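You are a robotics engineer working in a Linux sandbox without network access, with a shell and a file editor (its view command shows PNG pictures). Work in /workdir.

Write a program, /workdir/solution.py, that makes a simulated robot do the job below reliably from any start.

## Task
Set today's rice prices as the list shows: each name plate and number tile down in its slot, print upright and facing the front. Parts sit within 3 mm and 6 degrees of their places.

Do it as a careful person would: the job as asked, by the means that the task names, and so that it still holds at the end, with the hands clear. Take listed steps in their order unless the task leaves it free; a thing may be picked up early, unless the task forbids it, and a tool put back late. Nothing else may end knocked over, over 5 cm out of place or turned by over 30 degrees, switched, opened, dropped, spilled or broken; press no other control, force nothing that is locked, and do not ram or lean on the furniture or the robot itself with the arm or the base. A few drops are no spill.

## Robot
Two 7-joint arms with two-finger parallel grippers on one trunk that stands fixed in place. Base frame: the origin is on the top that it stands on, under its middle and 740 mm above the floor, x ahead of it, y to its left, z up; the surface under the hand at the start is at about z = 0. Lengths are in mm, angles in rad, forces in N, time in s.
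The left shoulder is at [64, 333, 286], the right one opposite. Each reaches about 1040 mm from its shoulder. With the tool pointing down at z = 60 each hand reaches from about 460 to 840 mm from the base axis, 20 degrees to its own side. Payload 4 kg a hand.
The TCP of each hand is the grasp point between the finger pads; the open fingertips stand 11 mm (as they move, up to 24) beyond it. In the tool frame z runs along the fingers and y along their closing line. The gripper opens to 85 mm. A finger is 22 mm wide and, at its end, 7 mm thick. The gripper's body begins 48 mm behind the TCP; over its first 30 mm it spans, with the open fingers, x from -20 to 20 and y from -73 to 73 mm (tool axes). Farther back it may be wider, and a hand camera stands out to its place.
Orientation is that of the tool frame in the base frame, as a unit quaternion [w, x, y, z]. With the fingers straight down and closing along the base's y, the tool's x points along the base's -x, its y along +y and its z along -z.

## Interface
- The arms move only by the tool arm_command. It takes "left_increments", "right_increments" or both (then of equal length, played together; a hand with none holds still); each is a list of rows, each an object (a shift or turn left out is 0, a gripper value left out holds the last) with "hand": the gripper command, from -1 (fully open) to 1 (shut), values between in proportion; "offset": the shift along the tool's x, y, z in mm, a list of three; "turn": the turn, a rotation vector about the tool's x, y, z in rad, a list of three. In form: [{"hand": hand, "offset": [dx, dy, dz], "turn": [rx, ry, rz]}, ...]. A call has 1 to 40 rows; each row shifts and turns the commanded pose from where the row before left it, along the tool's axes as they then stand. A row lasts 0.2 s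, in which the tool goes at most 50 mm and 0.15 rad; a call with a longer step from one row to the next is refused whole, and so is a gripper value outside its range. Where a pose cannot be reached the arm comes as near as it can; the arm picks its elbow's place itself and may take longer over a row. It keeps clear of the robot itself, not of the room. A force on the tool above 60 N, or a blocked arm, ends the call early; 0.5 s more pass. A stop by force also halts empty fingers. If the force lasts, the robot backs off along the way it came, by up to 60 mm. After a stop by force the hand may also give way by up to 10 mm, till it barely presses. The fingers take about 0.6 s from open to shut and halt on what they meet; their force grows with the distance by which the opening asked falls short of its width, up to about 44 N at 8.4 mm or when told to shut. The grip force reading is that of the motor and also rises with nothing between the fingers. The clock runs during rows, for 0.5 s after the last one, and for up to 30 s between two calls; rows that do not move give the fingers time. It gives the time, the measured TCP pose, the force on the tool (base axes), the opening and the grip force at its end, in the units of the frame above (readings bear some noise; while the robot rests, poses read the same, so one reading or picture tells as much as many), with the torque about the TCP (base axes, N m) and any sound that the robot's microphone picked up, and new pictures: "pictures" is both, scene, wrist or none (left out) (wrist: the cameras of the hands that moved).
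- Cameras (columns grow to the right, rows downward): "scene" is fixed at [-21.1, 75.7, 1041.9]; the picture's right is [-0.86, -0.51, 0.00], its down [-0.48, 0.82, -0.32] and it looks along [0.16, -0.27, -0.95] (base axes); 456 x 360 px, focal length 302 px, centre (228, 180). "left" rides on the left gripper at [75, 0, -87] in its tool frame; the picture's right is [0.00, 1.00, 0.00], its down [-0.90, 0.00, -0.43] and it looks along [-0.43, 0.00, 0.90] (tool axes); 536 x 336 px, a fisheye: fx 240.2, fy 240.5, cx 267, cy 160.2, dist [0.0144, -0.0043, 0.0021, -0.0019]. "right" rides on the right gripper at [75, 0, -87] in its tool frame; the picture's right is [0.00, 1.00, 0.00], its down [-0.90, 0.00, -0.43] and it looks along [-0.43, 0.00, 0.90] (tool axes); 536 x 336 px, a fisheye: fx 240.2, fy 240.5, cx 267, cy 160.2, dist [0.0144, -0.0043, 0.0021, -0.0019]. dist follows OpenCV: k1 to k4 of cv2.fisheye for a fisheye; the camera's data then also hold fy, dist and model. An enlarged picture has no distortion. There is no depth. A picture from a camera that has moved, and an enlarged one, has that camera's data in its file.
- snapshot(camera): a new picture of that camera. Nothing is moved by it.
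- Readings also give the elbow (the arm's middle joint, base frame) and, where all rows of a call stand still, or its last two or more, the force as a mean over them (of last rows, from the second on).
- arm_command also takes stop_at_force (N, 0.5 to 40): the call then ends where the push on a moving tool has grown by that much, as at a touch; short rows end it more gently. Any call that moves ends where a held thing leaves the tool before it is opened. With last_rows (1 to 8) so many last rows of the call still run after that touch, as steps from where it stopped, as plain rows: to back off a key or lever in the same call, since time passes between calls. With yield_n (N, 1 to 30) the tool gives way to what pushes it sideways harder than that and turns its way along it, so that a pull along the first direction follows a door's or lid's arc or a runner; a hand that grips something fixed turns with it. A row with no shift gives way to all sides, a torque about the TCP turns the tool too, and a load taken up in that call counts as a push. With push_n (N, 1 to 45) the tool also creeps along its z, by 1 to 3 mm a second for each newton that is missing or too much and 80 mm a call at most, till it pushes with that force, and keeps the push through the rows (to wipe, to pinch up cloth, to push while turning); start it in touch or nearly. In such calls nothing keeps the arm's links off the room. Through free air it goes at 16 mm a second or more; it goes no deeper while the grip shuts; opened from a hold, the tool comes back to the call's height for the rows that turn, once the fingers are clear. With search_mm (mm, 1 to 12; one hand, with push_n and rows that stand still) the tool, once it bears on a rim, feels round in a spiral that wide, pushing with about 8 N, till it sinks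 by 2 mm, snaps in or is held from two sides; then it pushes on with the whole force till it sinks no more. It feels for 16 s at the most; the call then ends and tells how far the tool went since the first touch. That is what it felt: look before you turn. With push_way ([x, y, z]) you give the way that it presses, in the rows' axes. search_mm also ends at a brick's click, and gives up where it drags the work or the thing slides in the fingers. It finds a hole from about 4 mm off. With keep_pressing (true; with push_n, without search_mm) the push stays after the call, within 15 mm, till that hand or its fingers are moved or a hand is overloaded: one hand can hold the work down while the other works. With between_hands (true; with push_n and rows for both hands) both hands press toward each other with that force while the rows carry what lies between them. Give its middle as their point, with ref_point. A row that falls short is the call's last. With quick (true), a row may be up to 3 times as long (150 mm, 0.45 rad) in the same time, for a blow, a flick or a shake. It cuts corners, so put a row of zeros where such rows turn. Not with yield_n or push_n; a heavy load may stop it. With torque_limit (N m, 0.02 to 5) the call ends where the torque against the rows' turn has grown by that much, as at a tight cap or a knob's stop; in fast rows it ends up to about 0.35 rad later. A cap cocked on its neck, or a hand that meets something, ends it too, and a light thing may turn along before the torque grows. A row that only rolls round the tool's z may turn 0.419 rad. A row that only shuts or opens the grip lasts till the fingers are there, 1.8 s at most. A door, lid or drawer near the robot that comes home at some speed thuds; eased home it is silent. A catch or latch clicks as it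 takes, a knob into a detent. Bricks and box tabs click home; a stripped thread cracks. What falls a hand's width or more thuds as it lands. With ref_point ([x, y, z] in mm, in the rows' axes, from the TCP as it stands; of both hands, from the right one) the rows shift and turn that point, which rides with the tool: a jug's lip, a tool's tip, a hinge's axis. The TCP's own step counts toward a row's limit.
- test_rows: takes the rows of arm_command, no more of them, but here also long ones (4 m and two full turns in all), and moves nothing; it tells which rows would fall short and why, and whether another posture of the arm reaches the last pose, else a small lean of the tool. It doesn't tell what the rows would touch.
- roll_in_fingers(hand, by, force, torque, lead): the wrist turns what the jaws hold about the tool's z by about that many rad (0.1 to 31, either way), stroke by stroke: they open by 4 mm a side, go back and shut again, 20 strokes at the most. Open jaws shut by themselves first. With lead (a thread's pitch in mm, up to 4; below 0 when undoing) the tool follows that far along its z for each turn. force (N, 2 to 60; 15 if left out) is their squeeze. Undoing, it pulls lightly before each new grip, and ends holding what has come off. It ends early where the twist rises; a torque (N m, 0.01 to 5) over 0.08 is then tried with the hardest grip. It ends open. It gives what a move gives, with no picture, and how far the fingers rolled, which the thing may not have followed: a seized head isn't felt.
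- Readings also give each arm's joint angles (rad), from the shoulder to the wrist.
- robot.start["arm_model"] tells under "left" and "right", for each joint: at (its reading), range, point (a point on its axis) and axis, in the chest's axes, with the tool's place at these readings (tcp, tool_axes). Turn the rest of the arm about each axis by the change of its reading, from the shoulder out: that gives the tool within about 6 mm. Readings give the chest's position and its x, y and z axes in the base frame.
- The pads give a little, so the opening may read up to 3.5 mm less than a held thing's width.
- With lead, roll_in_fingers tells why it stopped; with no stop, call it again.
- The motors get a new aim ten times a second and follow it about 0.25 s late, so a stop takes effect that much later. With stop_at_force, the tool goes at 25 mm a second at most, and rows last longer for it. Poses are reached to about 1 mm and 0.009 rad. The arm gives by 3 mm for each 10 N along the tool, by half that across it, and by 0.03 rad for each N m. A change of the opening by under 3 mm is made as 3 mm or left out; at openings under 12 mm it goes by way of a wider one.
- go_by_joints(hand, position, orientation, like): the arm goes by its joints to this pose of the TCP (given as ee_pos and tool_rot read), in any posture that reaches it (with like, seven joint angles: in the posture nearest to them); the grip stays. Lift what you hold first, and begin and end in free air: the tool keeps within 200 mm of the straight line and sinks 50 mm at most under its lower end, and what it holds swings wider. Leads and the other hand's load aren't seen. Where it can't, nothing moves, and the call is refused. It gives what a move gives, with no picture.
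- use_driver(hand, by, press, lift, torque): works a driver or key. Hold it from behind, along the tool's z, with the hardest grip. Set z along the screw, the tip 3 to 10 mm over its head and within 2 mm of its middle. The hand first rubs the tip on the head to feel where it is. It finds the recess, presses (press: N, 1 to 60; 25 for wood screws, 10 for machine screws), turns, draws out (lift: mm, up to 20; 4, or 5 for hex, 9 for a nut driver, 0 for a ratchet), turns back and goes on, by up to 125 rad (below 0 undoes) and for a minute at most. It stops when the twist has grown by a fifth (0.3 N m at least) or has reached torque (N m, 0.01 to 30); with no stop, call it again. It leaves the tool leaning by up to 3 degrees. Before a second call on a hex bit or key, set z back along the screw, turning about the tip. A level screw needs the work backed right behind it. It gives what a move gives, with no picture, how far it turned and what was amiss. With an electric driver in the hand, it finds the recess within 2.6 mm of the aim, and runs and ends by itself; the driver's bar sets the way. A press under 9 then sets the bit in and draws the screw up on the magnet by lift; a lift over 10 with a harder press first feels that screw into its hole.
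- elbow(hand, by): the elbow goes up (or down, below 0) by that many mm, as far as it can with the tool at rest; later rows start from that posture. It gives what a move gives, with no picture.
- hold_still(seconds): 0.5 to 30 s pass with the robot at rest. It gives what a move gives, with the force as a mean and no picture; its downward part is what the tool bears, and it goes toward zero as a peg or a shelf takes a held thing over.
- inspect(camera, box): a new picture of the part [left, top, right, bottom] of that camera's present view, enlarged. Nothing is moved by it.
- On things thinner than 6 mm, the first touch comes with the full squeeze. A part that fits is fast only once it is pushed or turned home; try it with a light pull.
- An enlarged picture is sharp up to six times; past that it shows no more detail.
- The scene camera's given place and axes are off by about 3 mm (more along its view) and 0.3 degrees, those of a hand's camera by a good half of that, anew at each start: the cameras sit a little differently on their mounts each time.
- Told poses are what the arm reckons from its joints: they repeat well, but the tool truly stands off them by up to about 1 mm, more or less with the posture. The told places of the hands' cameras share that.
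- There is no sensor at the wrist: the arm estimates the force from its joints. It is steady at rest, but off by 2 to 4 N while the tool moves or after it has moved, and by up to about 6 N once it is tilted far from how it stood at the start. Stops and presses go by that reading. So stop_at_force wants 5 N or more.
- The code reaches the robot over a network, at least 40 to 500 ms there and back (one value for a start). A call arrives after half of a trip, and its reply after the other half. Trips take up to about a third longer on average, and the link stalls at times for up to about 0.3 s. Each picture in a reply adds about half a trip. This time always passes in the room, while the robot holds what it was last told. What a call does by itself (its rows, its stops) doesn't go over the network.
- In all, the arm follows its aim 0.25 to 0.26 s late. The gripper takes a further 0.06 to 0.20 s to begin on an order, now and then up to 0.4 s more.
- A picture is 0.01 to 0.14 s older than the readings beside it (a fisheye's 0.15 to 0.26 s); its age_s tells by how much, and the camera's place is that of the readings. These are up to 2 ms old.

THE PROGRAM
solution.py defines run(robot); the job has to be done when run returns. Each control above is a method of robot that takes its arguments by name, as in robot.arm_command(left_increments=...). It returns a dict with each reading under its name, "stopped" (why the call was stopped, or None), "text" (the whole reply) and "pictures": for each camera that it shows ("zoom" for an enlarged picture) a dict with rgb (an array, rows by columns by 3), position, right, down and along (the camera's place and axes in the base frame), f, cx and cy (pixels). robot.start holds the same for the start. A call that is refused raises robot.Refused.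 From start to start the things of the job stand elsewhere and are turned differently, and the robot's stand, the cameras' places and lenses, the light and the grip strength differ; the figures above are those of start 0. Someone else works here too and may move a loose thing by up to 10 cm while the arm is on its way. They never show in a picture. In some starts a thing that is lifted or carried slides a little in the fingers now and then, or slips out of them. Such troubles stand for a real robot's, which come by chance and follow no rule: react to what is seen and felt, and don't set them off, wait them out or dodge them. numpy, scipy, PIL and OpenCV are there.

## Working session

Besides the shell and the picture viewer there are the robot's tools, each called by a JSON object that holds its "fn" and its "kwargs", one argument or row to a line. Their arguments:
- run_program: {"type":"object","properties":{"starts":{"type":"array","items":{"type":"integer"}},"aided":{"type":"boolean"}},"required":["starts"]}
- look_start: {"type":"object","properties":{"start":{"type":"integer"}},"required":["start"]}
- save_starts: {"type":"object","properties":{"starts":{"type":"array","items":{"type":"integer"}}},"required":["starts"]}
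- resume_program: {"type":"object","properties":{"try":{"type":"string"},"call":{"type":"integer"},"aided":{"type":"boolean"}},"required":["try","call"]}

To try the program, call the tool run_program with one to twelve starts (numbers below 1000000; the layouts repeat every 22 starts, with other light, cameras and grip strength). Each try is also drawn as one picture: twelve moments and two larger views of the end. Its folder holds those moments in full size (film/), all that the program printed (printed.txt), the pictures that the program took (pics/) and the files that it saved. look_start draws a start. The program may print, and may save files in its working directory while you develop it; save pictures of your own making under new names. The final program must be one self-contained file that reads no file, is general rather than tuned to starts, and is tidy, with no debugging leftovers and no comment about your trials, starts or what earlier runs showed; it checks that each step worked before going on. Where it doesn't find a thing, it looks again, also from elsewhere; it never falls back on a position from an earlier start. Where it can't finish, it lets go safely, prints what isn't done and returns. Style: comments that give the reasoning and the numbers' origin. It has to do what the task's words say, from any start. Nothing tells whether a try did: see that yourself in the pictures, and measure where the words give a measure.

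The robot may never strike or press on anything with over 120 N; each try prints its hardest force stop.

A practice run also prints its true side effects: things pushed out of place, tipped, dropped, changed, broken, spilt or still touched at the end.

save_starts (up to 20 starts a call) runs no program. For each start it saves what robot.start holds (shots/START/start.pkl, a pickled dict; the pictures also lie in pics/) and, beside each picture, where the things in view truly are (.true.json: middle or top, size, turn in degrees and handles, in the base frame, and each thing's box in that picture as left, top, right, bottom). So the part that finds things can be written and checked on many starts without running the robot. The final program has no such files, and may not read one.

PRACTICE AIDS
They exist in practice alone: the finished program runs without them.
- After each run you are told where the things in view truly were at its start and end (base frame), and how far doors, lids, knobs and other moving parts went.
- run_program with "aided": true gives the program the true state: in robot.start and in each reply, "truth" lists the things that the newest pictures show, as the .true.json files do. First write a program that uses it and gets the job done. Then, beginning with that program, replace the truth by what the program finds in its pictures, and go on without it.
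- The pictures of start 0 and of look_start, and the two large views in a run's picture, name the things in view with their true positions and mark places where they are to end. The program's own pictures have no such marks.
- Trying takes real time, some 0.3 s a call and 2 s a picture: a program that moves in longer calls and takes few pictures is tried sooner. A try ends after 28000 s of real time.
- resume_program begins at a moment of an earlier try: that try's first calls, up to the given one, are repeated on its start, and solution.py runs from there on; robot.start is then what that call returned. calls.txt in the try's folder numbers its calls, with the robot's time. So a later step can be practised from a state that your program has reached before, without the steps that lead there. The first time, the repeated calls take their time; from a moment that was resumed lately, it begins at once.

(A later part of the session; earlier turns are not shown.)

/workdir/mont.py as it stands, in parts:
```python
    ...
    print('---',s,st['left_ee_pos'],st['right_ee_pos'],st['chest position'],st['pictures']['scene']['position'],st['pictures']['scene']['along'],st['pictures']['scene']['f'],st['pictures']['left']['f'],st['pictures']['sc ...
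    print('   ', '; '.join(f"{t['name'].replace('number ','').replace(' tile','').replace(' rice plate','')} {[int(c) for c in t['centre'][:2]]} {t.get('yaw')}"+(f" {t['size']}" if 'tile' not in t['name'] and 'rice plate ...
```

View /workdir/view/m_scene_6.png

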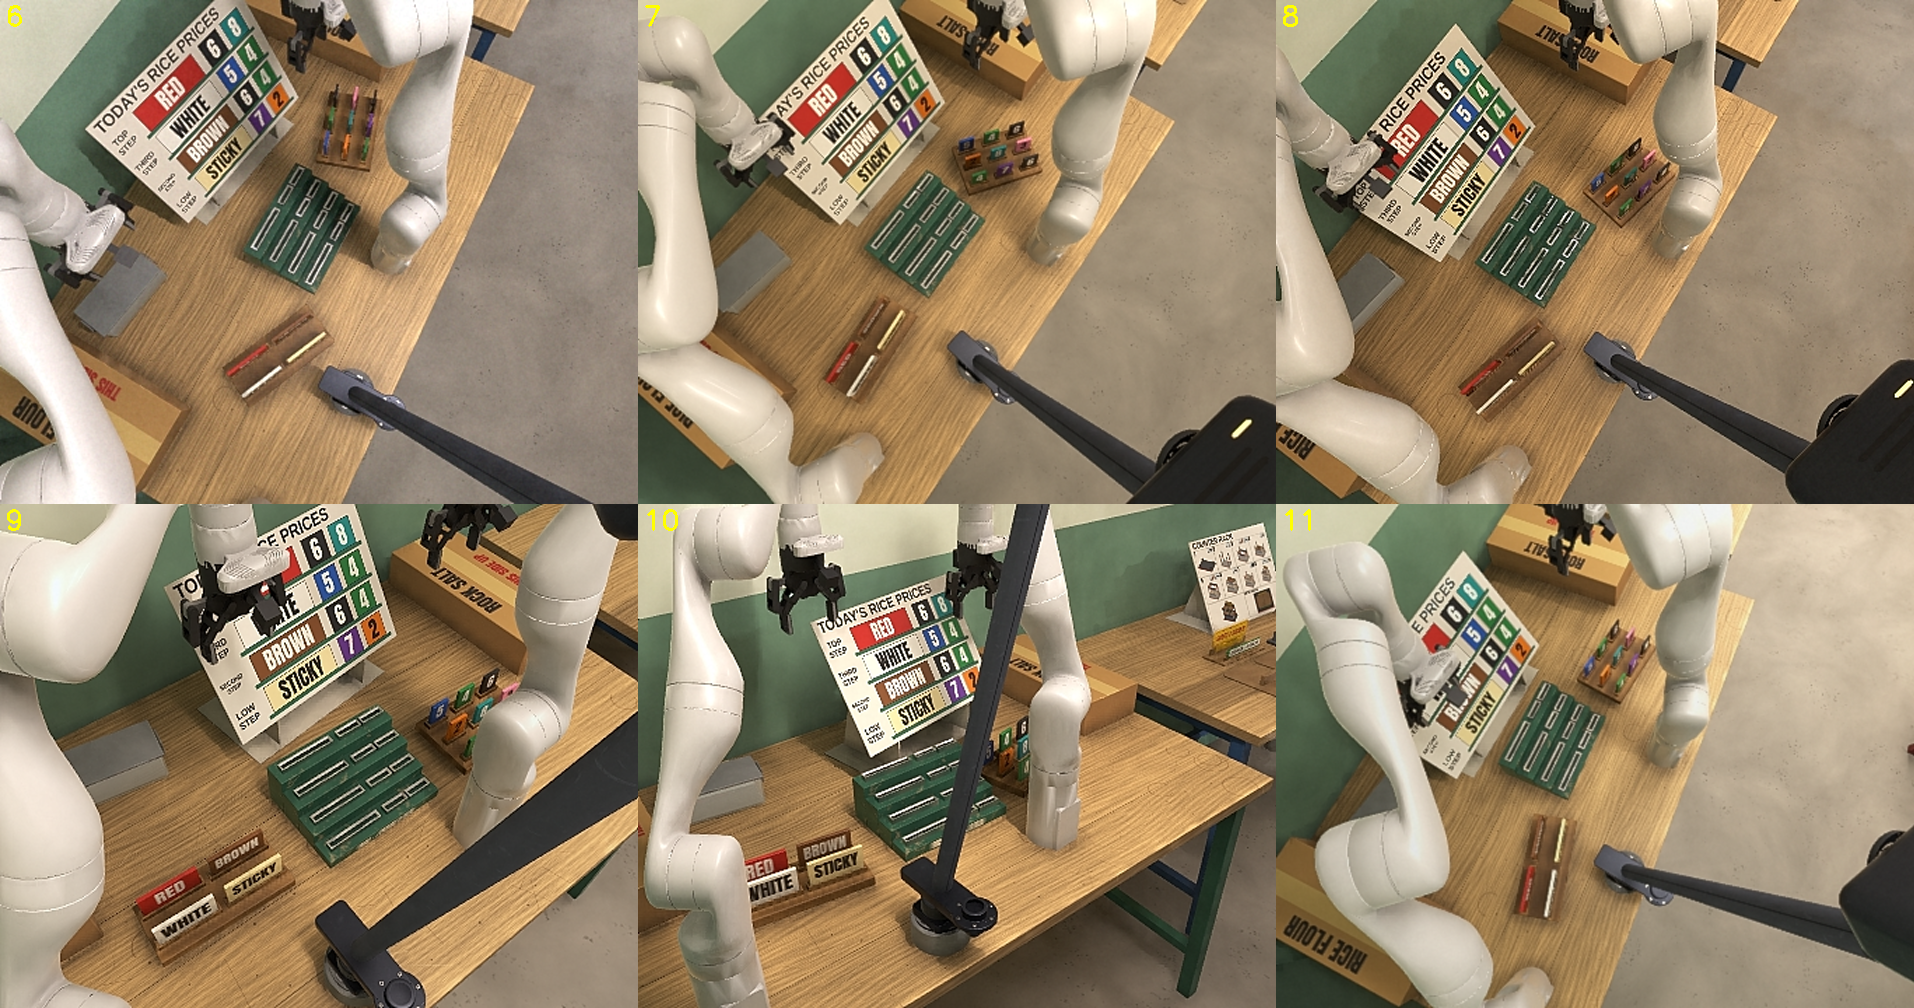

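View /workdir/view/m_scene_12.png

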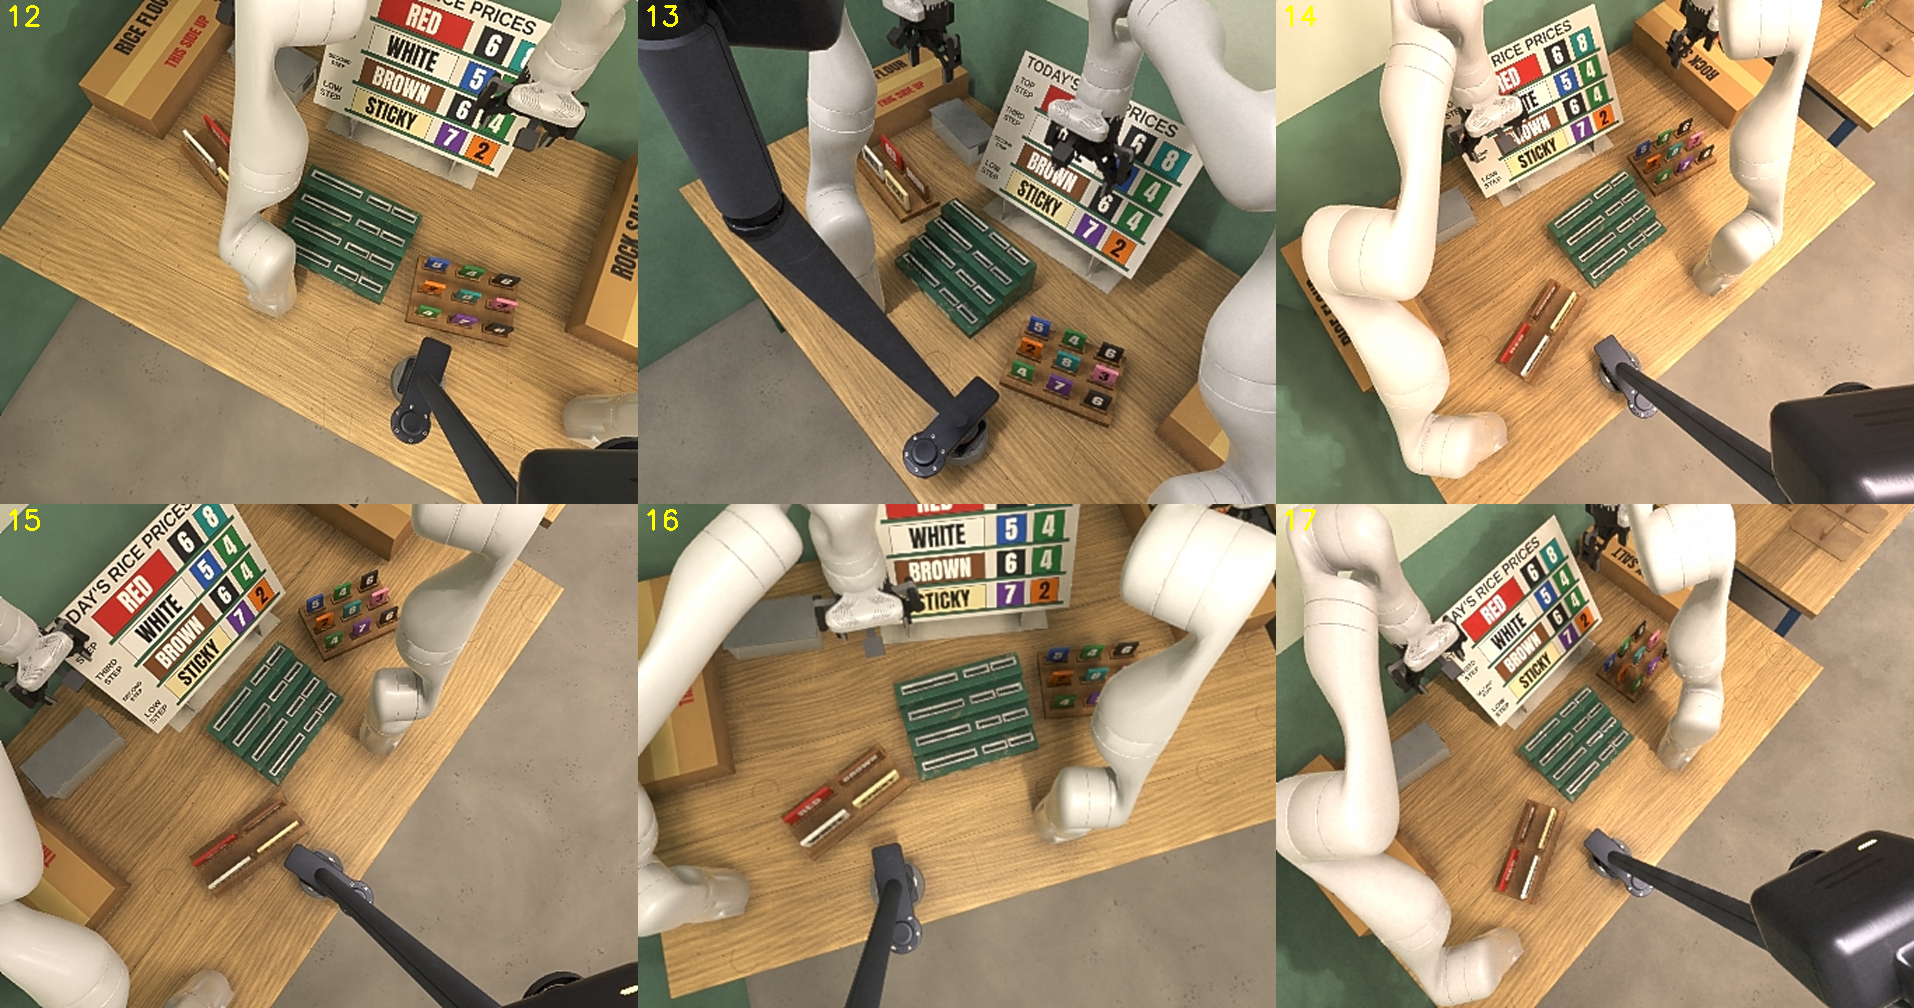

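```bash
cd /workdir; sed -i "s/{t\['size'\]}/{t.get('size')}/" mont.py; python3 mont.py; python3 -c "
import json
for s in (1,2,9):
  for t in json.load(open(f'shots/{s}/pics/000_scene.true.json'))['things']:
    if 'tile' not in t['name'] and 'rice plate' not in t['name']: print(t)
"; python3 -c "
import cv2,scipy,numpy,PIL;print(cv2.__version__,scipy.__version__,numpy.__version__,PIL.__version__)"; python3 -c "import matplotlib"; python3 -c "import mujoco"
```

```text
--- 0 [368.9, -74.0, 357.1] [428.8, -457.7, 328.2] [-0.1, 0.0, 285.7] [ -21.1   75.7 1041.9] [ 0.1609 -0.2734 -0.9483] 302.3 240.2 (360, 456, 3)
    brown [212, 71] -80.0; digit holder [221, -406] -101.0 [210.0, 144.0, 30.0]; eight [221, -406] -101.0; five [284, -346] -101.0; four [185, -327] -101.0; four [271, -415] -101.0; seven [172, -396] -101.0; six [257, -484] -101.0; six [159, -465] -101.0; three [208, -474] -101.0; two [234, -337] -101.0; red [191, 189] -80.0; rice price list [589, -213] -84.0 [420.0, 200.0, 345.0]; salt carton [577, -697] -86.0 [190.0, 420.0, 90.0]; sticky [157, 61] -80.0; white [135, 179] -80.0
--- 1 [538.6, -71.0, 309.3] [411.3, -563.1, 384.4] [0.2, 0.2, 285.8] [-131.9  107.6 1399.3] [ 0.2641 -0.2211 -0.9388] 473.9 240.2 (360, 456, 3)
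    box lid [602, 134] -94.0 [190.0, 95.0, 6.0]; brown [253, 34] -78.0; eight [433, -500] -88.0; five [480, -429] -88.0; four [381, -432] -88.0; four [483, -499] -88.0; seven [383, -502] -88.0; six [485, -569] -88.0; six [385, -572] -88.0; three [435, -570] -88.0; two [430, -430] -88.0; red [228, 151] -78.0; rice price list [638, -238] -87.0 [420.0, 200.0, 345.0]; right clip [595, 36] None None; sticky [198, 22] -78.0; white [173, 140] -78.0
--- 2 [359.1, 514.6, 339.5] [368.9, 70.7, 334.2] [-0.2, -0.0, 285.9] [-271.4 -247.3  790.4] [ 0.5302  0.522  -0.6681] 423.0 240.2 (360, 456, 3)
    brown [371, 510] -97.0; eight [184, 15] -82.0; five [223, 91] -82.0; four [124, 77] -82.0; four [233, 22] -82.0; seven [135, 7] -82.0; six [244, -47] -82.0; six [145, -62] -82.0; three [194, -55] -82.0; two [174, 84] -82.0; plate holder [351, 573] -97.0 [242.0, 110.0, 30.0]; red [387, 629] -97.0; rice price list [522, 166] -93.0 [420.0, 200.0, 345.0]; right clip [591, 481] None None; sticky [316, 517] -97.0; white [331, 636] -97.0
--- 3 [458.7, -31.8, 393.2] [411.9, -609.7, 348.8] [-0.1, 0.1, 286.0] [-18.5 295.  942.3] [ 0.2119 -0.5465 -0.8102] 331.4 240.2 (360, 456, 3)
    box lid [548, 121] -96.0 [190.0, 95.0, 6.0]; brown [262, 12] -83.0; eight [271, -499] -73.0; five [299, -418] -73.0; four [203, -446] -73.0; four [319, -485] -73.0; seven [223, -513] -73.0; six [339, -552] -73.0; six [243, -580] -73.0; three [291, -566] -73.0; two [251, -432] -73.0; red [246, 131] -83.0; right clip [537, 23] None None; salt carton [515, -788] -87.0 [190.0, 420.0, 90.0]; sticky [206, 5] -83.0; white [191, 124] -83.0
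--- 4 [542.7, -20.3, 307.5] [397.7, -604.5, 361.9] [0.0, -0.1, 285.9] [   8.4   85.9 1055.9] [ 0.228  -0.2828 -0.9317] 281.4 240.2 (360, 456, 3)
    box lid [555, 151] -94.0; brown [189, 37] -107.0; clip box [555, 151] -94.0; eight [297, -516] -111.0; five [368, -468] -111.0; four [275, -432] -111.0; four [343, -534] -111.0; seven [250, -498] -111.0; six [318, -599] -111.0; six [225, -563] -111.0; two [322, -450] -111.0; red [224, 151] -107.0; rice price list [551, -245] -92.0; right clip [548, 53] None; sticky [135, 53] -107.0; white [171, 168] -107.0
--- 5 [452.7, -80.3, 291.5] [387.5, -519.0, 331.0] [0.0, -0.0, 285.7] [ 5.000e-01 -7.240e+01  1.067e+03] [ 0.1804 -0.1851 -0.966 ] 326.9 240.2 (360, 456, 3)
    box lid [602, 41] -102.0; brown [280, -15] -64.0; eight [305, -546] -107.0; five [373, -493] -107.0; four [278, -465] -107.0; four [353, -560] -107.0; seven [258, -532] -107.0; six [333, -628] -107.0; six [238, -599] -107.0; three [285, -613] -107.0; two [326, -479] -107.0; red [228, 93] -64.0; rice price list [559, -332] -86.0; right clip [581, -56] None; sticky [229, -39] -64.0; white [177, 69] -64.0
--- 6 [459.6, -14.6, 393.6] [395.8, -558.9, 293.2] [0.0, 0.0, 285.7] [  85.2   -3.  1061.6] [ 0.1236 -0.2355 -0.964 ] 315.5 240.2 (360, 456, 3)
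    box lid [573, 53] -98.0; brown [184, -61] -115.0; digit holder [303, -589] -73.0; eight [303, -589] -73.0; five [330, -507] -73.0; four [234, -537] -73.0; four [350, -574] -73.0; seven [255, -604] -73.0; six [371, -641] -73.0; six [276, -671] -73.0; three [323, -656] -73.0; two [282, -522] -73.0; red [234, 48] -115.0; rice price list [573, -379] -99.0; sticky [133, -37] -115.0; white [184, 72] -115.0
--- 7 [543.4, 2.6, 314.5] [403.8, -479.5, 311.9] [0.1, -0.2, 285.8] [  23.8   38.  1058.5] [ 0.1753 -0.1946 -0.9651] 303.6 240.2 (360, 456, 3)
    brown [250, 92] -79.0; digit holder [311, -432] -119.0; eight [311, -432] -119.0; five [388, -395] -119.0; four [301, -346] -119.0; four [355, -456] -119.0; seven [267, -408] -119.0; six [321, -517] -119.0; six [233, -469] -119.0; three [277, -493] -119.0; two [345, -371] -119.0; red [228, 209] -79.0; rice price list [575, -215] -84.0; right clip [556, 122] None; sticky [195, 81] -79.0; white [173, 199] -79.0
--- 8 [542.8, 18.9, 339.3] [434.6, -484.8, 287.8] [-0.1, -0.0, 285.9] [  21.6   43.2 1062. ] [ 0.1573 -0.215  -0.9639] 301.9 240.2 (360, 456, 3)
    brown [204, 91] -100.0; eight [237, -399] -99.0; five [296, -338] -99.0; four [198, -323] -99.0; four [286, -407] -99.0; seven [187, -392] -99.0; six [276, -476] -99.0; six [177, -461] -99.0; three [226, -469] -99.0; two [247, -330] -99.0; red [225, 209] -100.0; rice price list [584, -137] -84.0; right clip [585, 144] None; salt carton [602, -667] -84.0; sticky [149, 101] -100.0; white [170, 219] -100.0
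--- 9 [369.3, -71.6, 363.7] [375.4, -501.9, 328.2] [0.1, 0.0, 285.8] [-194.   218.   915.3] [ 0.4888 -0.3688 -0.7906] 423.3 240.2 (360, 456, 3)
    brown [259, 45] -93.0; digit holder [230, -504] -91.0; eight [230, -504] -91.0; five [281, -436] -91.0; four [181, -433] -91.0; four [280, -506] -91.0; seven [180, -503] -91.0; six [278, -576] -91.0; six [178, -573] -91.0; three [228, -574] -91.0; two [231, -434] -91.0; red [264, 165] -93.0; rice price list [540, -270] -83.0; right clip [543, 34] None; sticky [203, 47] -93.0; white [209, 167] -93.0
--- 10 [453.4, -75.7, 393.1] [431.7, -465.1, 330.7] [-0.0, -0.0, 285.8] [-633.4  516.8  858.8] [ 0.6373 -0.562  -0.5273] 494.5 240.2 (360, 456, 3)
    brown [261, 55] -102.0; digit holder [267, -468] -79.0; eight [267, -468] -79.0; five [303, -390] -79.0; four [205, -408] -79.0; four [316, -459] -79.0; seven [218, -477] -79.0; six [329, -528] -79.0; six [230, -546] -79.0; three [280, -537] -79.0; two [254, -399] -79.0; red [285, 172] -102.0; rice price list [541, -350] -81.0; right clip [566, 24] None; sticky [206, 66] -102.0; white [230, 184] -102.0
--- 11 [455.1, -66.6, 365.6] [408.1, -475.7, 377.0] [-0.1, -0.0, 285.8] [  42.6   78.1 1052.2] [ 0.1579 -0.2733 -0.9489] 294.3 240.2 (360, 456, 3)
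    brown [220, 36] -69.0; digit holder [300, -497] -91.0; eight [300, -497] -91.0; five [351, -428] -91.0; four [251, -427] -91.0; four [350, -498] -91.0; seven [250, -497] -91.0; six [349, -568] -91.0; six [249, -567] -91.0; three [299, -567] -91.0; two [301, -427] -91.0; red [177, 148] -69.0; rice price list [573, -183] -86.0; right clip [578, 71] None; sticky [168, 16] -69.0; white [125, 128] -69.0
--- 12 [433.0, 500.5, 313.8] [374.3, 32.1, 347.4] [-0.1, -0.0, 285.8] [-126.9  151.7 1043.8] [ 0.2827  0.1154 -0.9522] 366.2 240.2 (360, 456, 3)
    box lid [550, 546] -103.0; brown [276, 466] -116.0; clip box [550, 546] -103.0; left clip [572, 642] None; eight [192, -33] -82.0; five [231, 43] -82.0; four [132, 29] -82.0; four [241, -26] -82.0; seven [143, -41] -82.0; six [252, -96] -82.0; six [153, -110] -82.0; two [182, 36] -82.0; red [329, 574] -116.0; right clip [528, 450] None; sticky [226, 490] -116.0; white [278, 598] -116.0
--- 13 [420.6, 466.0, 336.4] [370.1, 67.6, 333.2] [0.0, -0.2, 285.8] [-215.4 -193.6  918.4] [ 0.4481  0.4126 -0.7931] 363.5 240.2 (360, 456, 3)
    box lid [596, 534] -104.0; brown [370, 480] -103.0; eight [225, -64] -71.0; five [249, 18] -71.0; four [155, -15] -71.0; four [272, -48] -71.0; seven [178, -81] -71.0; six [296, -114] -71.0; six [201, -147] -71.0; two [202, 2] -71.0; plate holder [357, 545] -103.0; red [398, 597] -103.0; rice price list [539, 150] -90.0; right clip [572, 438] None; sticky [316, 493] -103.0; white [343, 610] -103.0
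--- 14 [459.7, -16.7, 373.7] [468.6, -514.4, 295.4] [0.0, -0.1, 285.7] [ -18.2   86.1 1065.3] [ 0.269  -0.1849 -0.9452] 304.1 240.2 (360, 456, 3)
    brown [236, 58] -66.0; digit holder [389, -456] -93.0; eight [389, -456] -93.0; five [443, -389] -93.0; four [343, -384] -93.0; four [439, -459] -93.0; seven [339, -454] -93.0; six [435, -529] -93.0; six [335, -524] -93.0; three [385, -526] -93.0; two [393, -387] -93.0; red [187, 167] -66.0; rice price list [624, -172] -92.0; salt carton [596, -727] -84.0; sticky [185, 34] -66.0; white [136, 144] -66.0
--- 15 [541.6, -39.8, 300.1] [171.3, -662.3, 348.2] [0.1, -0.1, 285.7] [  27.   -34.6 1064.8] [ 0.1105 -0.1665 -0.9798] 342.3 240.2 (360, 456, 3)
    box lid [589, 88] -101.0; brown [168, -32] -110.0; clip box [589, 88] -101.0; eight [270, -532] -121.0; five [349, -497] -121.0; four [263, -446] -121.0; four [313, -557] -121.0; seven [227, -506] -121.0; six [277, -618] -121.0; six [191, -566] -121.0; two [306, -472] -121.0; red [208, 81] -110.0; rice price list [523, -267] -95.0; right clip [570, -9] None; sticky [115, -13] -110.0; white [156, 100] -110.0
--- 16 [369.4, -72.1, 350.5] [411.9, -580.9, 374.6] [0.0, -0.1, 285.7] [ -24.9 -115.7 1107.6] [ 0.2234 -0.0487 -0.9735] 395.6 240.2 (360, 456, 3)
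    brown [237, 27] -64.0; digit holder [322, -472] -97.0; eight [322, -472] -97.0; five [381, -409] -97.0; four [281, -396] -97.0; four [372, -479] -97.0; seven [272, -466] -97.0; six [362, -548] -97.0; six [263, -535] -97.0; three [313, -542] -97.0; two [331, -403] -97.0; red [184, 135] -64.0; rice price list [582, -250] -96.0; right clip [564, 54] None; sticky [187, 2] -64.0; white [134, 110] -64.0
--- 17 [459.1, -16.0, 392.3] [428.9, -456.9, 359.7] [0.1, 0.0, 286.0] [ -11.5   71.6 1079.5] [ 0.1989 -0.2226 -0.9544] 291.0 240.2 (360, 456, 3)
    brown [217, 77] -66.0; digit holder [312, -471] -88.0; eight [312, -471] -88.0; five [360, -399] -88.0; four [260, -403] -88.0; four [362, -469] -88.0; seven [262, -473] -88.0; six [364, -539] -88.0; six [264, -543] -88.0; three [314, -541] -88.0; two [310, -401] -88.0; red [167, 187] -66.0; rice price list [541, -258] -88.0; right clip [554, 69] None; sticky [165, 54] -66.0; white [116, 164] -66.0
--- 18 [459.7, -3.6, 393.2] [401.9, -481.7, 383.2] [-0.1, 0.1, 285.8] [  57.     3.4 1075.9] [ 0.103  -0.2456 -0.9639] 301.1 240.2 (360, 456, 3)
    box lid [589, 65] -97.0; brown [265, -14] -74.0; eight [257, -552] -99.0; five [317, -491] -99.0; four [218, -476] -99.0; four [307, -560] -99.0; seven [208, -545] -99.0; six [297, -629] -99.0; six [198, -614] -99.0; three [247, -622] -99.0; two [268, -483] -99.0; red [231, 101] -74.0; rice price list [595, -330] -96.0; right clip [577, -33] None; sticky [211, -30] -74.0; white [178, 85] -74.0
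--- 19 [541.2, -39.0, 285.7] [366.0, -401.3, 322.7] [0.0, -0.1, 285.7] [-128.7 -273.  1043.9] [ 0.3329  0.011  -0.9429] 395.6 240.2 (360, 456, 3)
    box lid [569, 23] -100.0; brown [164, -88] -100.0; clip box [569, 23] -100.0; left clip [587, 120] None; eight [306, -553] -82.0; five [346, -477] -82.0; four [247, -491] -82.0; four [356, -546] -82.0; seven [257, -560] -82.0; six [365, -616] -82.0; six [266, -629] -82.0; two [297, -484] -82.0; red [185, 30] -100.0; right clip [552, -74] None; sticky [108, -78] -100.0; white [130, 40] -100.0
{'name': 'rice price list', 'centre': [638.0, -238.0, 173.0], 'size': [420.0, 200.0, 345.0], 'yaw': -87.0, 'tilt': 0, 'foot_top_z': [0.0, 345.0], 'box': [97, 0, 225, 150]}
{'name': 'right clip', 'centre': [595.0, 36.0, 53.0], 'handles': [[595.0, 35.0, 39.0]], 'moves': 'turns', 'axis': [-1.0, 0.07, 0.0], 'pivot': [595.0, 37.0, 67.0], 'now': -0.0, 'shut_open': [0.0, 100.0]}
{'name': 'box lid', 'centre': [602.0, 134.0, 67.0], 'size': [190.0, 95.0, 6.0], 'yaw': -94.0, 'tilt': 0, 'foot_top_z': [64.0, 70.0], 'box': [31, 137, 84, 182]}
{'name': 'rice price list', 'centre': [522.0, 166.0, 173.0], 'size': [420.0, 200.0, 345.0], 'yaw': -93.0, 'tilt': 0, 'foot_top_z': [0.0, 345.0], 'box': [245, 37, 446, 241]}
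{'name': 'plate holder', 'centre': [351.0, 573.0, 15.0], 'size': [242.0, 110.0, 30.0], 'yaw': -97.0, 'tilt': 0, 'foot_top_z': [0.0, 30.0], 'box': [157, 122, 216, 177]}
{'name': 'right clip', 'centre': [591.0, 481.0, 53.0], 'handles': [[591.0, 481.0, 39.0]], 'moves': 'turns', 'axis': [-0.97, 0.24, 0.0], 'pivot': [591.0, 483.0, 67.0], 'now': -0.0, 'shut_open': [0.0, 100.0], 'box': [249, 110, 258, 121]}
{'name': 'digit holder', 'centre': [230.0, -504.0, 15.0], 'size': [210.0, 144.0, 30.0], 'yaw': -91.0, 'tilt': 0, 'foot_top_z': [0.0, 30.0], 'box': [296, 129, 359, 194]}
{'name': 'rice price list', 'centre': [540.0, -270.0, 173.0], 'size': [420.0, 200.0, 345.0], 'yaw': -83.0, 'tilt': 0, 'foot_top_z': [0.0, 345.0], 'box': [117, 0, 283, 186]}
{'name': 'right clip', 'centre': [543.0, 34.0, 53.0], 'handles': [[543.0, 34.0, 39.0]], 'moves': 'turns', 'axis': [-0.99, 0.15, 0.0], 'pivot': [543.0, 36.0, 67.0], 'now': -0.0, 'shut_open': [0.0, 100.0], 'box': [110, 161, 118, 179]}
4.12.0 1.16.1 2.3.5 12.3.0Traceback (most recent call last):
  File "<string>", line 1, in <module>
    import matplotlib
ModuleNotFoundError: No module named 'matplotlib'
```

```bash
cd /workdir; cat > t1.py <<'E'
import pickle, numpy as np, cv2
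for s in range(20):
    st=pickle.load(open(f'shots/{s}/start.pkl','rb'))
    p=st['pictures']['scene']
    # orthophoto at z=60
    xs=np.arange(750,-50,-2.); ys=np.arange(750,-800,-2.)
    X,Y=np.meshgrid(xs,ys,indexing='ij')
    P=np.stack([X,Y,X*0+60],-1)-p['position']
    z=P@p['along']; u=P@p['right']/z*p['f']+p['cx']; v=P@p['down']/z*p['f']+p['cy']
    im=cv2.remap(p['rgb'],u.astype('f4'),v.astype('f4'),cv2.INTER_CUBIC)
    for y in range(-700,800,100): cv2.line(im,(int((750-y)/2),0),(int((750-y)/2),8),(255,255,0),1)
    for y in (330,-330): 
        cv2.circle(im,(int((750-y)/2),int((750-60)/2)),120,(255,0,0),1)
        cv2.circle(im,(int((750-y)/2),int((750-60)/2)),355,(0,0,255),1)
    cv2.putText(im,str(s),(5,35),0,0.9,(255,255,0),2)
    cv2.imwrite(f'view/o{s}.png',im[...,::-1])
ims=[cv2.imread(f'view/o{s}.png') for s in (0,2,6,9,12,15)]
cv2.imwrite('view/o.png',np.vstack([np.hstack(ims[i:i+2]) for i in (0,2,4)]))
E
python3 t1.py
```

```text
(no output)
```

View /workdir/view/o.png

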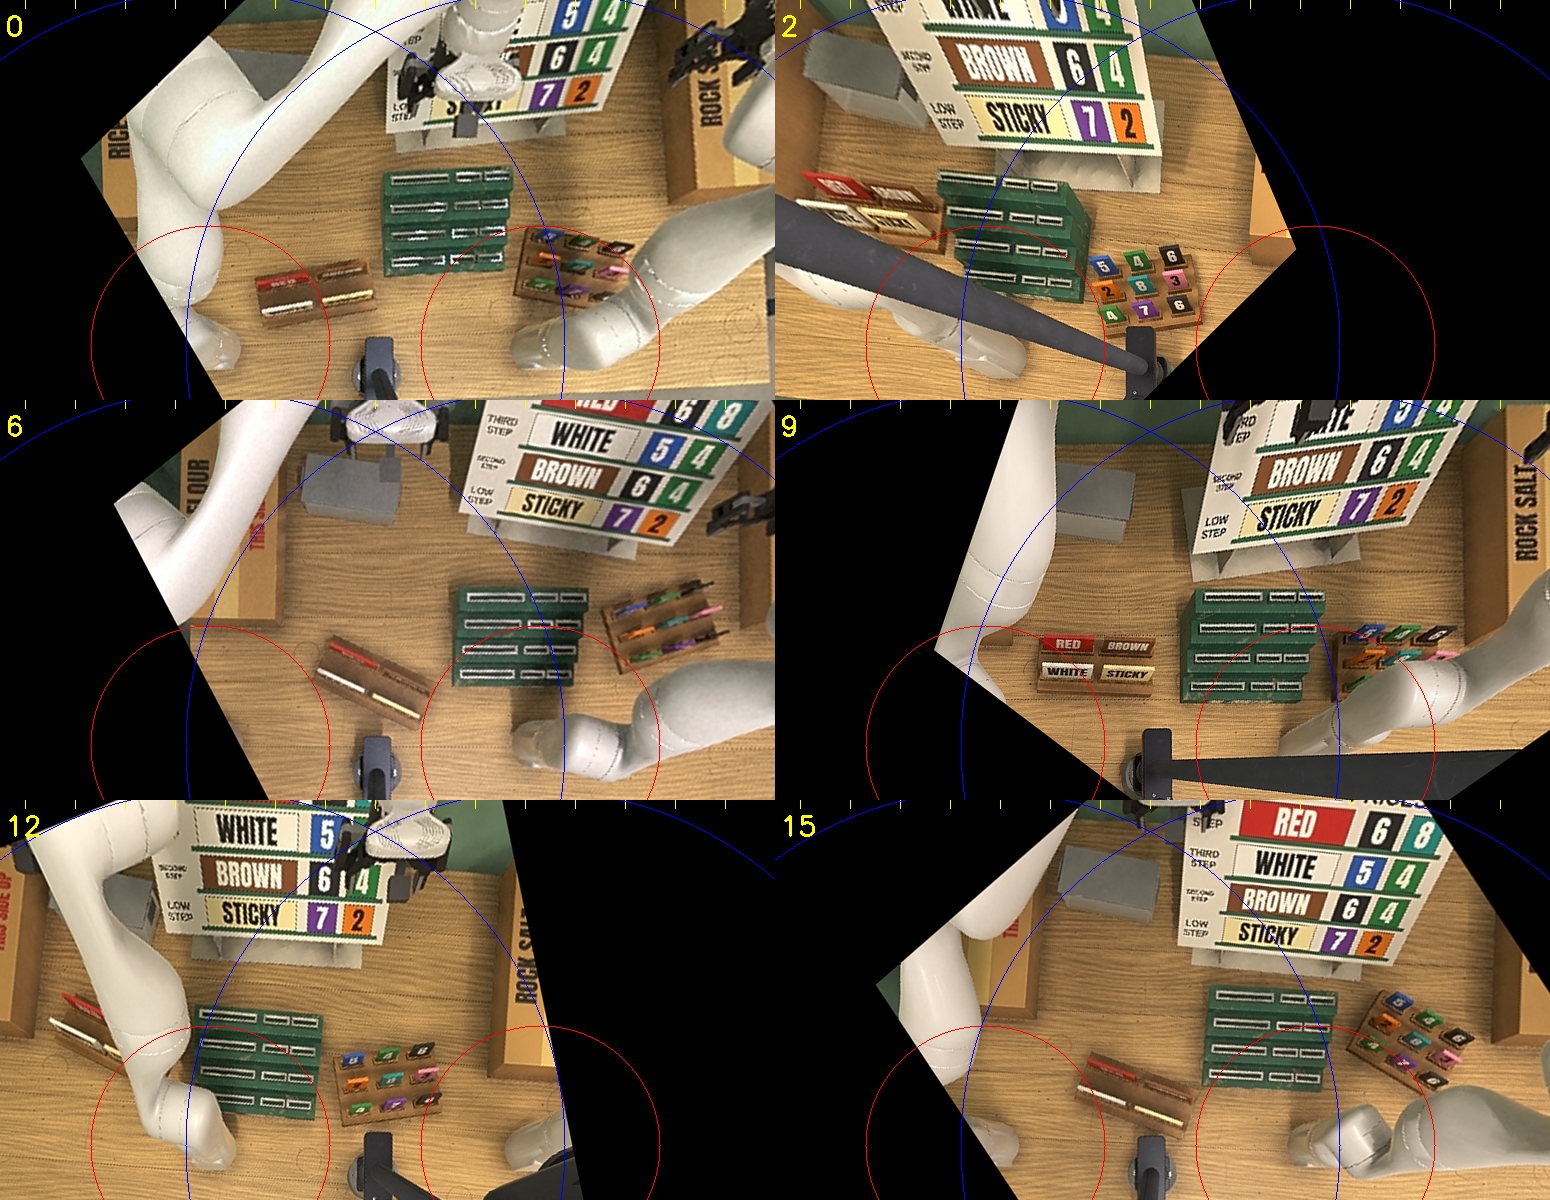

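```bash
cd /workdir; cat > base.py <<'E'
import numpy as np, cv2, pickle
from scipy.spatial.transform import Rotation as Rot
def q2R(q): return Rot.from_quat([q[1],q[2],q[3],q[0]]).as_matrix()
def R2q(R):
    x,y,z,w=Rot.from_matrix(R).as_quat(); return [float(w),float(x),float(y),float(z)]
def pose(r,h): return np.array(r[h+'_ee_pos'],float), q2R(r[h+'_tool_rot'])
def rv(v): return Rot.from_rotvec(v).as_matrix()
def rows_to(p,R,p1,R1,step=40,astep=0.13,hand=None):
    w=Rot.from_matrix(R.T@R1).as_rotvec(); d=np.array(p1)-p
    n=int(max(1,np.ceil(np.linalg.norm(d)/step),np.ceil(np.linalg.norm(w)/astep)))
    rows=[]
    for i in range(n):
        Ri=R@rv(w*i/n)
        row={'offset':(Ri.T@d/n).tolist(),'turn':(w/n).tolist()}
        if hand is not None: row['hand']=hand
        rows.append(row)
    return rows
DOWN=np.array([[-1,0,0],[0,1,0],[0,0,-1.]])
E
cat base.py > solution.py; cat >> solution.py <<'E'
def run(robot):
    r=robot.start; shots=[]
    def go(h,p1,R1,**k):
        nonlocal r
        p,R=pose(r,h)
        rows=rows_to(p,R,p1,R1,hand=k.pop('hand',None))
        r=robot.arm_command(**{h+'_increments':rows},**k)
        p,R=pose(r,h)
        print(h,'err',np.round(p-p1,1),np.round(Rot.from_matrix(R.T@R1).as_rotvec(),4),r['stopped'],r['clock'],r[h+'_joint angles'],r[h+'_ft_force'])
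    def snap(h,name,box=None):
        s=robot.inspect(camera=h,box=box) if box else robot.snapshot(camera=h)
        if len(shots)<3: print(s['text'],list(s.keys()),{c:{k:(v if k!='rgb' else v.shape) for k,v in p.items()} for c,p in s['pictures'].items()})
        shots.append((name,list(s['pictures'].values())[0],{k:v for k,v in r.items() if k!='pictures'}))
    h='left'
    go(h,[300,-130,330],DOWN)
    print(r['text'])
    snap(h,'a')
    snap(h,'az',[134,0,402,168])
    snap('scene','sz',[130,130,230,230])
    go(h,[240,-130,260],DOWN)
    snap(h,'b')
    snap(h,'bz',[134,0,402,200])
    Rz=lambda a: rv([0,0,np.radians(a)])
    go(h,[300,-130,260],Rz(-90)@DOWN)
    snap(h,'c')
    snap(h,'cz',[134,0,402,200])
    go(h,[300,-130,200],Rz(-90)@DOWN,hand=0.4)
    print(r['text'])
    snap(h,'d')
    snap(h,'dz',[134,0,402,200])
    go(h,[250,-30,160],Rz(-90)@DOWN)
    snap(h,'e')
    snap(h,'ez',[134,0,402,200])
    go(h,[200,100,160],Rz(-80)@DOWN)
    snap(h,'f')
    snap(h,'fz',[134,0,402,200])
    print(robot.test_rows(left_increments=[{'offset':[0,0,60]},{'offset':[300,0,0]}]))
    pickle.dump(shots,open('shots.pkl','wb'))
E
```

```text
(no output)
```

{"fn": "run_program", "kwargs": {
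  "starts": [0],
  "aided": true
}}

```text
start 0: the program ran to its end; ended at 13 s after 20 calls; force stops 0; side effects: none; picture: runs/003_start0/film.png
truly, at the start (base frame, mm): red rice plate middle [191.0, 189.0, 48.0], turned -80.0 degrees; white rice plate middle [135.0, 179.0, 48.0], turned -80.0 degrees; brown rice plate middle [212.0, 71.0, 48.0], turned -80.0 degrees; sticky rice plate middle [157.0, 61.0, 48.0], turned -80.0 degrees; number five tile middle [284.0, -346.0, 48.0], turned -101.0 degrees; number two tile middle [234.0, -337.0, 48.0], turned -101.0 degrees; number four tile middle [185.0, -327.0, 48.0], turned -101.0 degrees; number four tile middle [271.0, -415.0, 48.0], turned -101.0 degrees; number eight tile middle [221.0, -406.0, 48.0], turned -101.0 degrees; number seven tile middle [172.0, -396.0, 48.0], turned -101.0 degrees; number six tile middle [257.0, -484.0, 48.0], turned -101.0 degrees; number six tile middle [159.0, -465.0, 48.0], turned -101.0 degrees; rice price list middle [589.0, -213.0, 173.0], turned -84.0 degrees; number three tile middle [208.0, -474.0, 48.0], turned -101.0 degrees; digit holder middle [221.0, -406.0, 15.0], turned -101.0 degrees; salt carton middle [577.0, -697.0, 45.0], turned -86.0 degrees
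truly, at the end (base frame, mm): red rice plate middle [191.0, 189.0, 48.0], turned -80.0 degrees; white rice plate middle [135.0, 179.0, 48.0], turned -80.0 degrees; brown rice plate middle [212.0, 71.0, 48.0], turned -80.0 degrees; sticky rice plate middle [157.0, 61.0, 48.0], turned -80.0 degrees; number five tile middle [284.0, -346.0, 48.0], turned -101.0 degrees; number two tile middle [234.0, -337.0, 48.0], turned -101.0 degrees; number four tile middle [185.0, -327.0, 48.0], turned -101.0 degrees; number four tile middle [271.0, -415.0, 48.0], turned -101.0 degrees; number eight tile middle [221.0, -406.0, 48.0], turned -101.0 degrees; number seven tile middle [172.0, -396.0, 48.0], turned -101.0 degrees; number six tile middle [257.0, -484.0, 48.0], turned -101.0 degrees; number six tile middle [159.0, -465.0, 48.0], turned -101.0 degrees; plate holder middle [174.0, 125.0, 15.0], turned -80.0 degrees; number three tile middle [208.0, -474.0, 48.0], turned -101.0 degrees; rice price list middle [589.0, -213.0, 173.0], turned -84.0 degrees; digit holder middle [221.0, -406.0, 15.0], turned -101.0 degrees
truly, parts that move: right clip turns from 0 (shut) to 100 (open) degrees: -0 at the start, -0 to -0 on the way, -0 at the end
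at the shoulder); short by 220.0 mm and 0.0 rad; no clear posture reaches the last pose from here; it does with the tool turned by [-0.087, 0.524, 0.0] rad about the base axes)', 'truth': [{'name': 'red rice plate', 'centre': [191.0, 189.0, 48.0], 'size': [100.0, 7.0, 56.0], 'yaw': -80.0, 'tilt': 0, 'foot_top_z': [20.0, 76.0]}, {'name': 'white rice plate', 'centre': [135.0, 179.0, 48.0], 'size': [100.0, 7.0, 56.0], 'yaw': -80.0, 'tilt': 0, 'foot_top_z': [20.0, 76.0]}, {'name': 'brown rice plate', 'centre': [212.0, 71.0, 48.0], 'size': [100.0, 7.0, 56.0], 'yaw': -80.0, 'tilt': 0, 'foot_top_z': [20.0, 76.0]}, {'name': 'sticky rice plate', 'centre': [157.0, 61.0, 48.0], 'size': [100.0, 7.0, 56.0], 'yaw': -80.0, 'tilt': 0, 'foot_top_z': [20.0, 76.0]}, {'name': 'number five tile', 'centre': [284.0, -346.0, 48.0], 'size': [40.0, 7.0, 56.0], 'yaw': -101.0, 'tilt': 0, 'foot_top_z': [20.0, 76.0]}, {'name': 'number two tile', 'centre': [234.0, -337.0, 48.0], 'size': [40.0, 7.0, 56.0], 'yaw': -101.0, 'tilt': 0, 'foot_top_z': [20.0, 76.0]}, {'name': 'number four tile', 'centre': [185.0, -327.0, 48.0], 'size': [40.0, 7.0, 56.0], 'yaw': -101.0, 'tilt': 0, 'foot_top_z': [20.0, 76.0]}, {'name': 'number four tile', 'centre': [271.0, -415.0, 48.0], 'size': [40.0, 7.0, 56.0], 'yaw': -101.0, 'tilt': 0, 'foot_top_z': [20.0, 76.0]}, {'name': 'number eight tile', 'centre': [221.0, -406.0, 48.0], 'size': [40.0, 7.0, 56.0], 'yaw': -101.0, 'tilt': 0, 'foot_top_z': [20.0, 76.0]}, {'name': 'number seven tile', 'centre': [172.0, -396.0, 48.0], 'size': [40.0, 7.0, 56.0], 'yaw': -101.0, 'tilt': 0, 'foot_top_z': [20.0, 76.0]}, {'name': 'number six tile', 'centre': [257.0, -484.0, 48.0], 'size': [40.0, 7.0, 56.0], 'yaw': -101.0, 'tilt': 0, 'foot_top_z': [20.0, 76.0]}, {'name': 'number six tile', 'centre':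 [159.0, -465.0, 48.0], 'size': [40.0, 7.0, 56.0], 'yaw': -101.0, 'tilt': 0, 'foot_top_z': [20.0, 76.0]}, {'name': 'plate holder', 'centre': [174.0, 125.0, 15.0], 'size': [242.0, 110.0, 30.0], 'yaw': -80.0, 'tilt': 0, 'foot_top_z': [0.0, 30.0]}, {'name': 'number three tile', 'centre': [208.0, -474.0, 48.0], 'size': [40.0, 7.0, 56.0], 'yaw': -101.0, 'tilt': 0, 'foot_top_z': [20.0, 76.0]}, {'name': 'rice price list', 'centre': [589.0, -213.0, 173.0], 'size': [420.0, 200.0, 345.0], 'yaw': -84.0, 'tilt': 0, 'foot_top_z': [0.0, 345.0]}, {'name': 'digit holder', 'centre': [221.0, -406.0, 15.0], 'size': [210.0, 144.0, 30.0], 'yaw': -101.0, 'tilt': 0, 'foot_top_z': [0.0, 30.0]}], 'pictures': {}}
```

```bash
cd /workdir; ls -R runs/003_start0 | head -60; cut -c1-900 runs/003_start0/printed.txt; cat runs/003_start0/calls.txt | cut -c1-200
```

```text
runs/003_start0:
calls.txt
film
film.png
pics
printed.txt
shots.pkl
solution.py

runs/003_start0/film:
00_0s.png
01_0s.png
02_7s.png
03_7s.png
04_7s.png
05_7s.png
06_12s.png
07_12s.png
08_12s.png
09_12s.png
10_13s.png
11_13s.png

runs/003_start0/pics:
000_left.json
000_left.png
000_right.json
000_right.png
000_scene.json
000_scene.png
002_left.json
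002_left.png
003_zoom.json
003_zoom.png
004_zoom.json
004_zoom.png
006_left.json
006_left.png
007_zoom.json
007_zoom.png
010_left.json
010_left.png
011_zoom.json
011_zoom.png
013_left.json
013_left.png
014_zoom.json
014_zoom.png
016_left.json
016_left.png
017_zoom.json
017_zoom.png
020_left.json
020_left.png
021_zoom.json
021_zoom.png
left err [-0.4 -0.7 -0.8] [0.002 0.002 0.002] None 1.2 [1.07, 0.511, -0.037, 1.107, 0.021, 1.525, 2.037] [0.4, 0.4, 0.2]
clock: 1.2
left_ee_pos: [299.6, -130.7, 329.2]
left_tool_rot: [0.001, -0.001, 1.0, 0.001]
left_ft_force: [0.4, 0.4, 0.2]
left_wrist_torque: [-0.15, 0.15, 0.07]
left_gripper_width: 85.1
left_grasp_force: 0.0
left_joint angles: [1.07, 0.511, -0.037, 1.107, 0.021, 1.525, 2.037]
left_elbow: [163.1, 151.9, 652.9]
right_ee_pos: [428.7, -457.7, 328.1]
right_tool_rot: [0.001, -0.001, 1.0, -0.001]
right_ft_force: [-0.1, 0.0, 0.0]
right_wrist_torque: [-0.01, -0.02, 0.0]
right_gripper_width: 85.1
right_grasp_force: 0.1
right_joint angles: [0.501, 0.293, 1.119, 1.597, -0.267, 1.417, -2.498]
right_elbow: [175.9, -276.9, 687.1]
left joints allow a turn about the tool's z of: [1.222, -5.585]
chest position: [-0.1, 0.0, 285.7]
chest axes: [[1.0, 0.0, 0.0], [0.0, 1.0, 0.0], [0.0, 0.0, 1.0]]
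taken ['stopped', 'text', 'taken', 'truth', 'pictures'] {'left': {'position': array([ 225.4, -130.5,  417.4]), 'right': array([-0.0011,  1.    , -0.001 ]), 'down': array([0.9019, 0.0014, 0.432 ]), 'along': array([ 4.320e-01, -4.000e-04, -9.019e-01]), 'f': 240.2, 'cx': 267.0, 'cy': 160.2, 'fy': 240.5, 'dist': array([ 0.0144, -0.0043,  0.0021, -0.0019]), 'model': 'fisheye', 'age_s': 0.234, 'rgb': (336, 536, 3)}}
1.49 times; it has an f, cx and cy of its own ['stopped', 'text', '1.49 times; it has an f, cx and cy of its own', 'truth', 'pictures'] {'zoom': {'position': array([ 225.7, -130.2,  417.7]), 'right': array([-0.0011,  1.    , -0.002 ]), 'down': array([0.9022, 0.0019, 0.4314]), 'along': array([ 0.4314, -0.0014, -0.9022]), 'f': 358.2, 'cx': 265.2, 'cy': 421.7, 'age_s': 0.235, 'rgb': (536, 536, 3)}}
3.60 times; it has an f, cx and cy of its own ['stopped', 'text', '3.60 times; it has an f, cx and cy of its own', 'truth', 'pictures'] {'zoom': {'position': array([ -21.1,   75.7, 1041.9]), 'right': array([-0.8618, -0.5072,  0.    ]), 'down': array([-0.481 ,  0.8173, -0.3172]), 'along': array([ 0.1609, -0.2734, -0.9483]), 'f': 1088.4, 'cx': 400.8, 'cy': 180.0, 'age_s': 0.07, 'rgb': (360, 456, 3)}}
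left err [-0.1  0.5  1.2] [-0.002  0.002  0.   ] None 3.0 [1.152, 0.475, -0.072, 1.386, 0.035, 1.279, 1.916] [0.3, 0.9, -0.1]
left err [ 1.   0.5 -0.5] [-0.      0.0028 -0.    ] None 6.9 [0.525, 0.838, -1.248, 1.264, 0.784, 1.546, 3.058] [-0.4, -0.7, -0.2]
left err [-0.7 -0.4 -0.3] [-0.0014 -0.0071 -0.    ] None 8.8 [0.524, 0.897, -1.203, 1.372, 0.827, 1.422, 3.007] [0.0, -0.7, 0.2]
clock: 8.8
left_ee_pos: [299.3, -130.4, 199.7]
left_tool_rot: [-0.003, 0.707, 0.707, 0.002]
left_ft_force: [0.0, -0.7, 0.2]
left_wrist_torque: [0.14, 0.04, 0.06]
left_gripper_width: 25.5
left_grasp_force: 0.0
left_joint angles: [0.524, 0.897, -1.203, 1.372, 0.827, 1.422, 3.007]
left_elbow: [346.1, 176.1, 553.0]
right_ee_pos: [428.7, -457.7, 328.2]
right_tool_rot: [0.001, -0.001, 1.0, -0.001]
right_ft_force: [0.1, -0.1, 0.0]
right_wrist_torque: [0.01, 0.01, -0.01]
right_gripper_width: 85.1
right_grasp_force: 0.2
right_joint angles: [0.501, 0.293, 1.119, 1.597, -0.267, 1.417, -2.498]
right_elbow: [175.9, -276.9, 687.1]
left joints allow a turn about the tool's z of: [0.175, -6.283]
chest position: [-0.1, 0.0, 285.7]
chest axes: [[1.0, 0.0, 0.0], [0.0, 1.0, 0.0], [0.0, 0.0, 1.0]]
left err [-0.1  0.3 -0.5] [-0.      0.0057 -0.    ] None 10.6 [0.314, 0.782, -1.271, 1.845, 0.826, 1.159, 2.838] [0.2, -0.3, -0.7]
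left err [ 0.  -0.7  0.1] [ 0.0026  0.0031 -0.0017] None 12.5 [-0.035, 0.569, -1.471, 2.239, 0.71, 0.969, 2.67] [0.6, 0.7, -0.5]
{'stopped': None, 'text': 'left hand would fall short: row 2 (row 2: joint 4 at its end (1 is at the shoulder); short by 220.0 mm and 0.0 rad; no clear posture reaches the last pose from here; it does with the tool turned by [-0.087, 0.524, 0.0] rad about the base axes)', 'left hand would fall short': 'row 2 (row 2: joint 4 at its end (1 is at the shoulder); short by 220.0 mm and 0.0 rad; no clear posture reaches the last pose from here; it does with the tool turned by [-0.087, 0.524, 0.0] rad about the base axes)', 'truth': [{'name': 'red rice plate', 'centre': [191.0, 189.0, 48.0], 'size': [100.0, 7.0, 56.0], 'yaw': -80.0, 'tilt': 0, 'foot_top_z': [20.0, 76.0]}, {'name': 'white rice plate', 'centre': [135.0, 179.0, 48.0], 'size': [100.0, 7.0, 56.0], 'yaw': -80.0, 'tilt': 0, 'foot_top_z': [20.0, 76.0]}, {'name': 'brown rice plate', 'centre': [212.0, 71.0, 48.0], 'size': [100.0, 7.0, 56.
1 1.2 s arm_command
2 1.3 s snapshot
3 1.5 s inspect
4 1.7 s inspect
5 3.0 s arm_command
6 3.1 s snapshot
7 3.3 s inspect
8 6.9 s arm_command
9 7.0 s snapshot
10 7.2 s inspect
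11 8.8 s arm_command
12 8.9 s snapshot
13 9.1 s inspect
14 10.6 s arm_command
15 10.7 s snapshot
16 10.9 s inspect
17 12.5 s arm_command
18 12.6 s snapshot
19 12.8 s inspect
20 13.0 s test_rows
```

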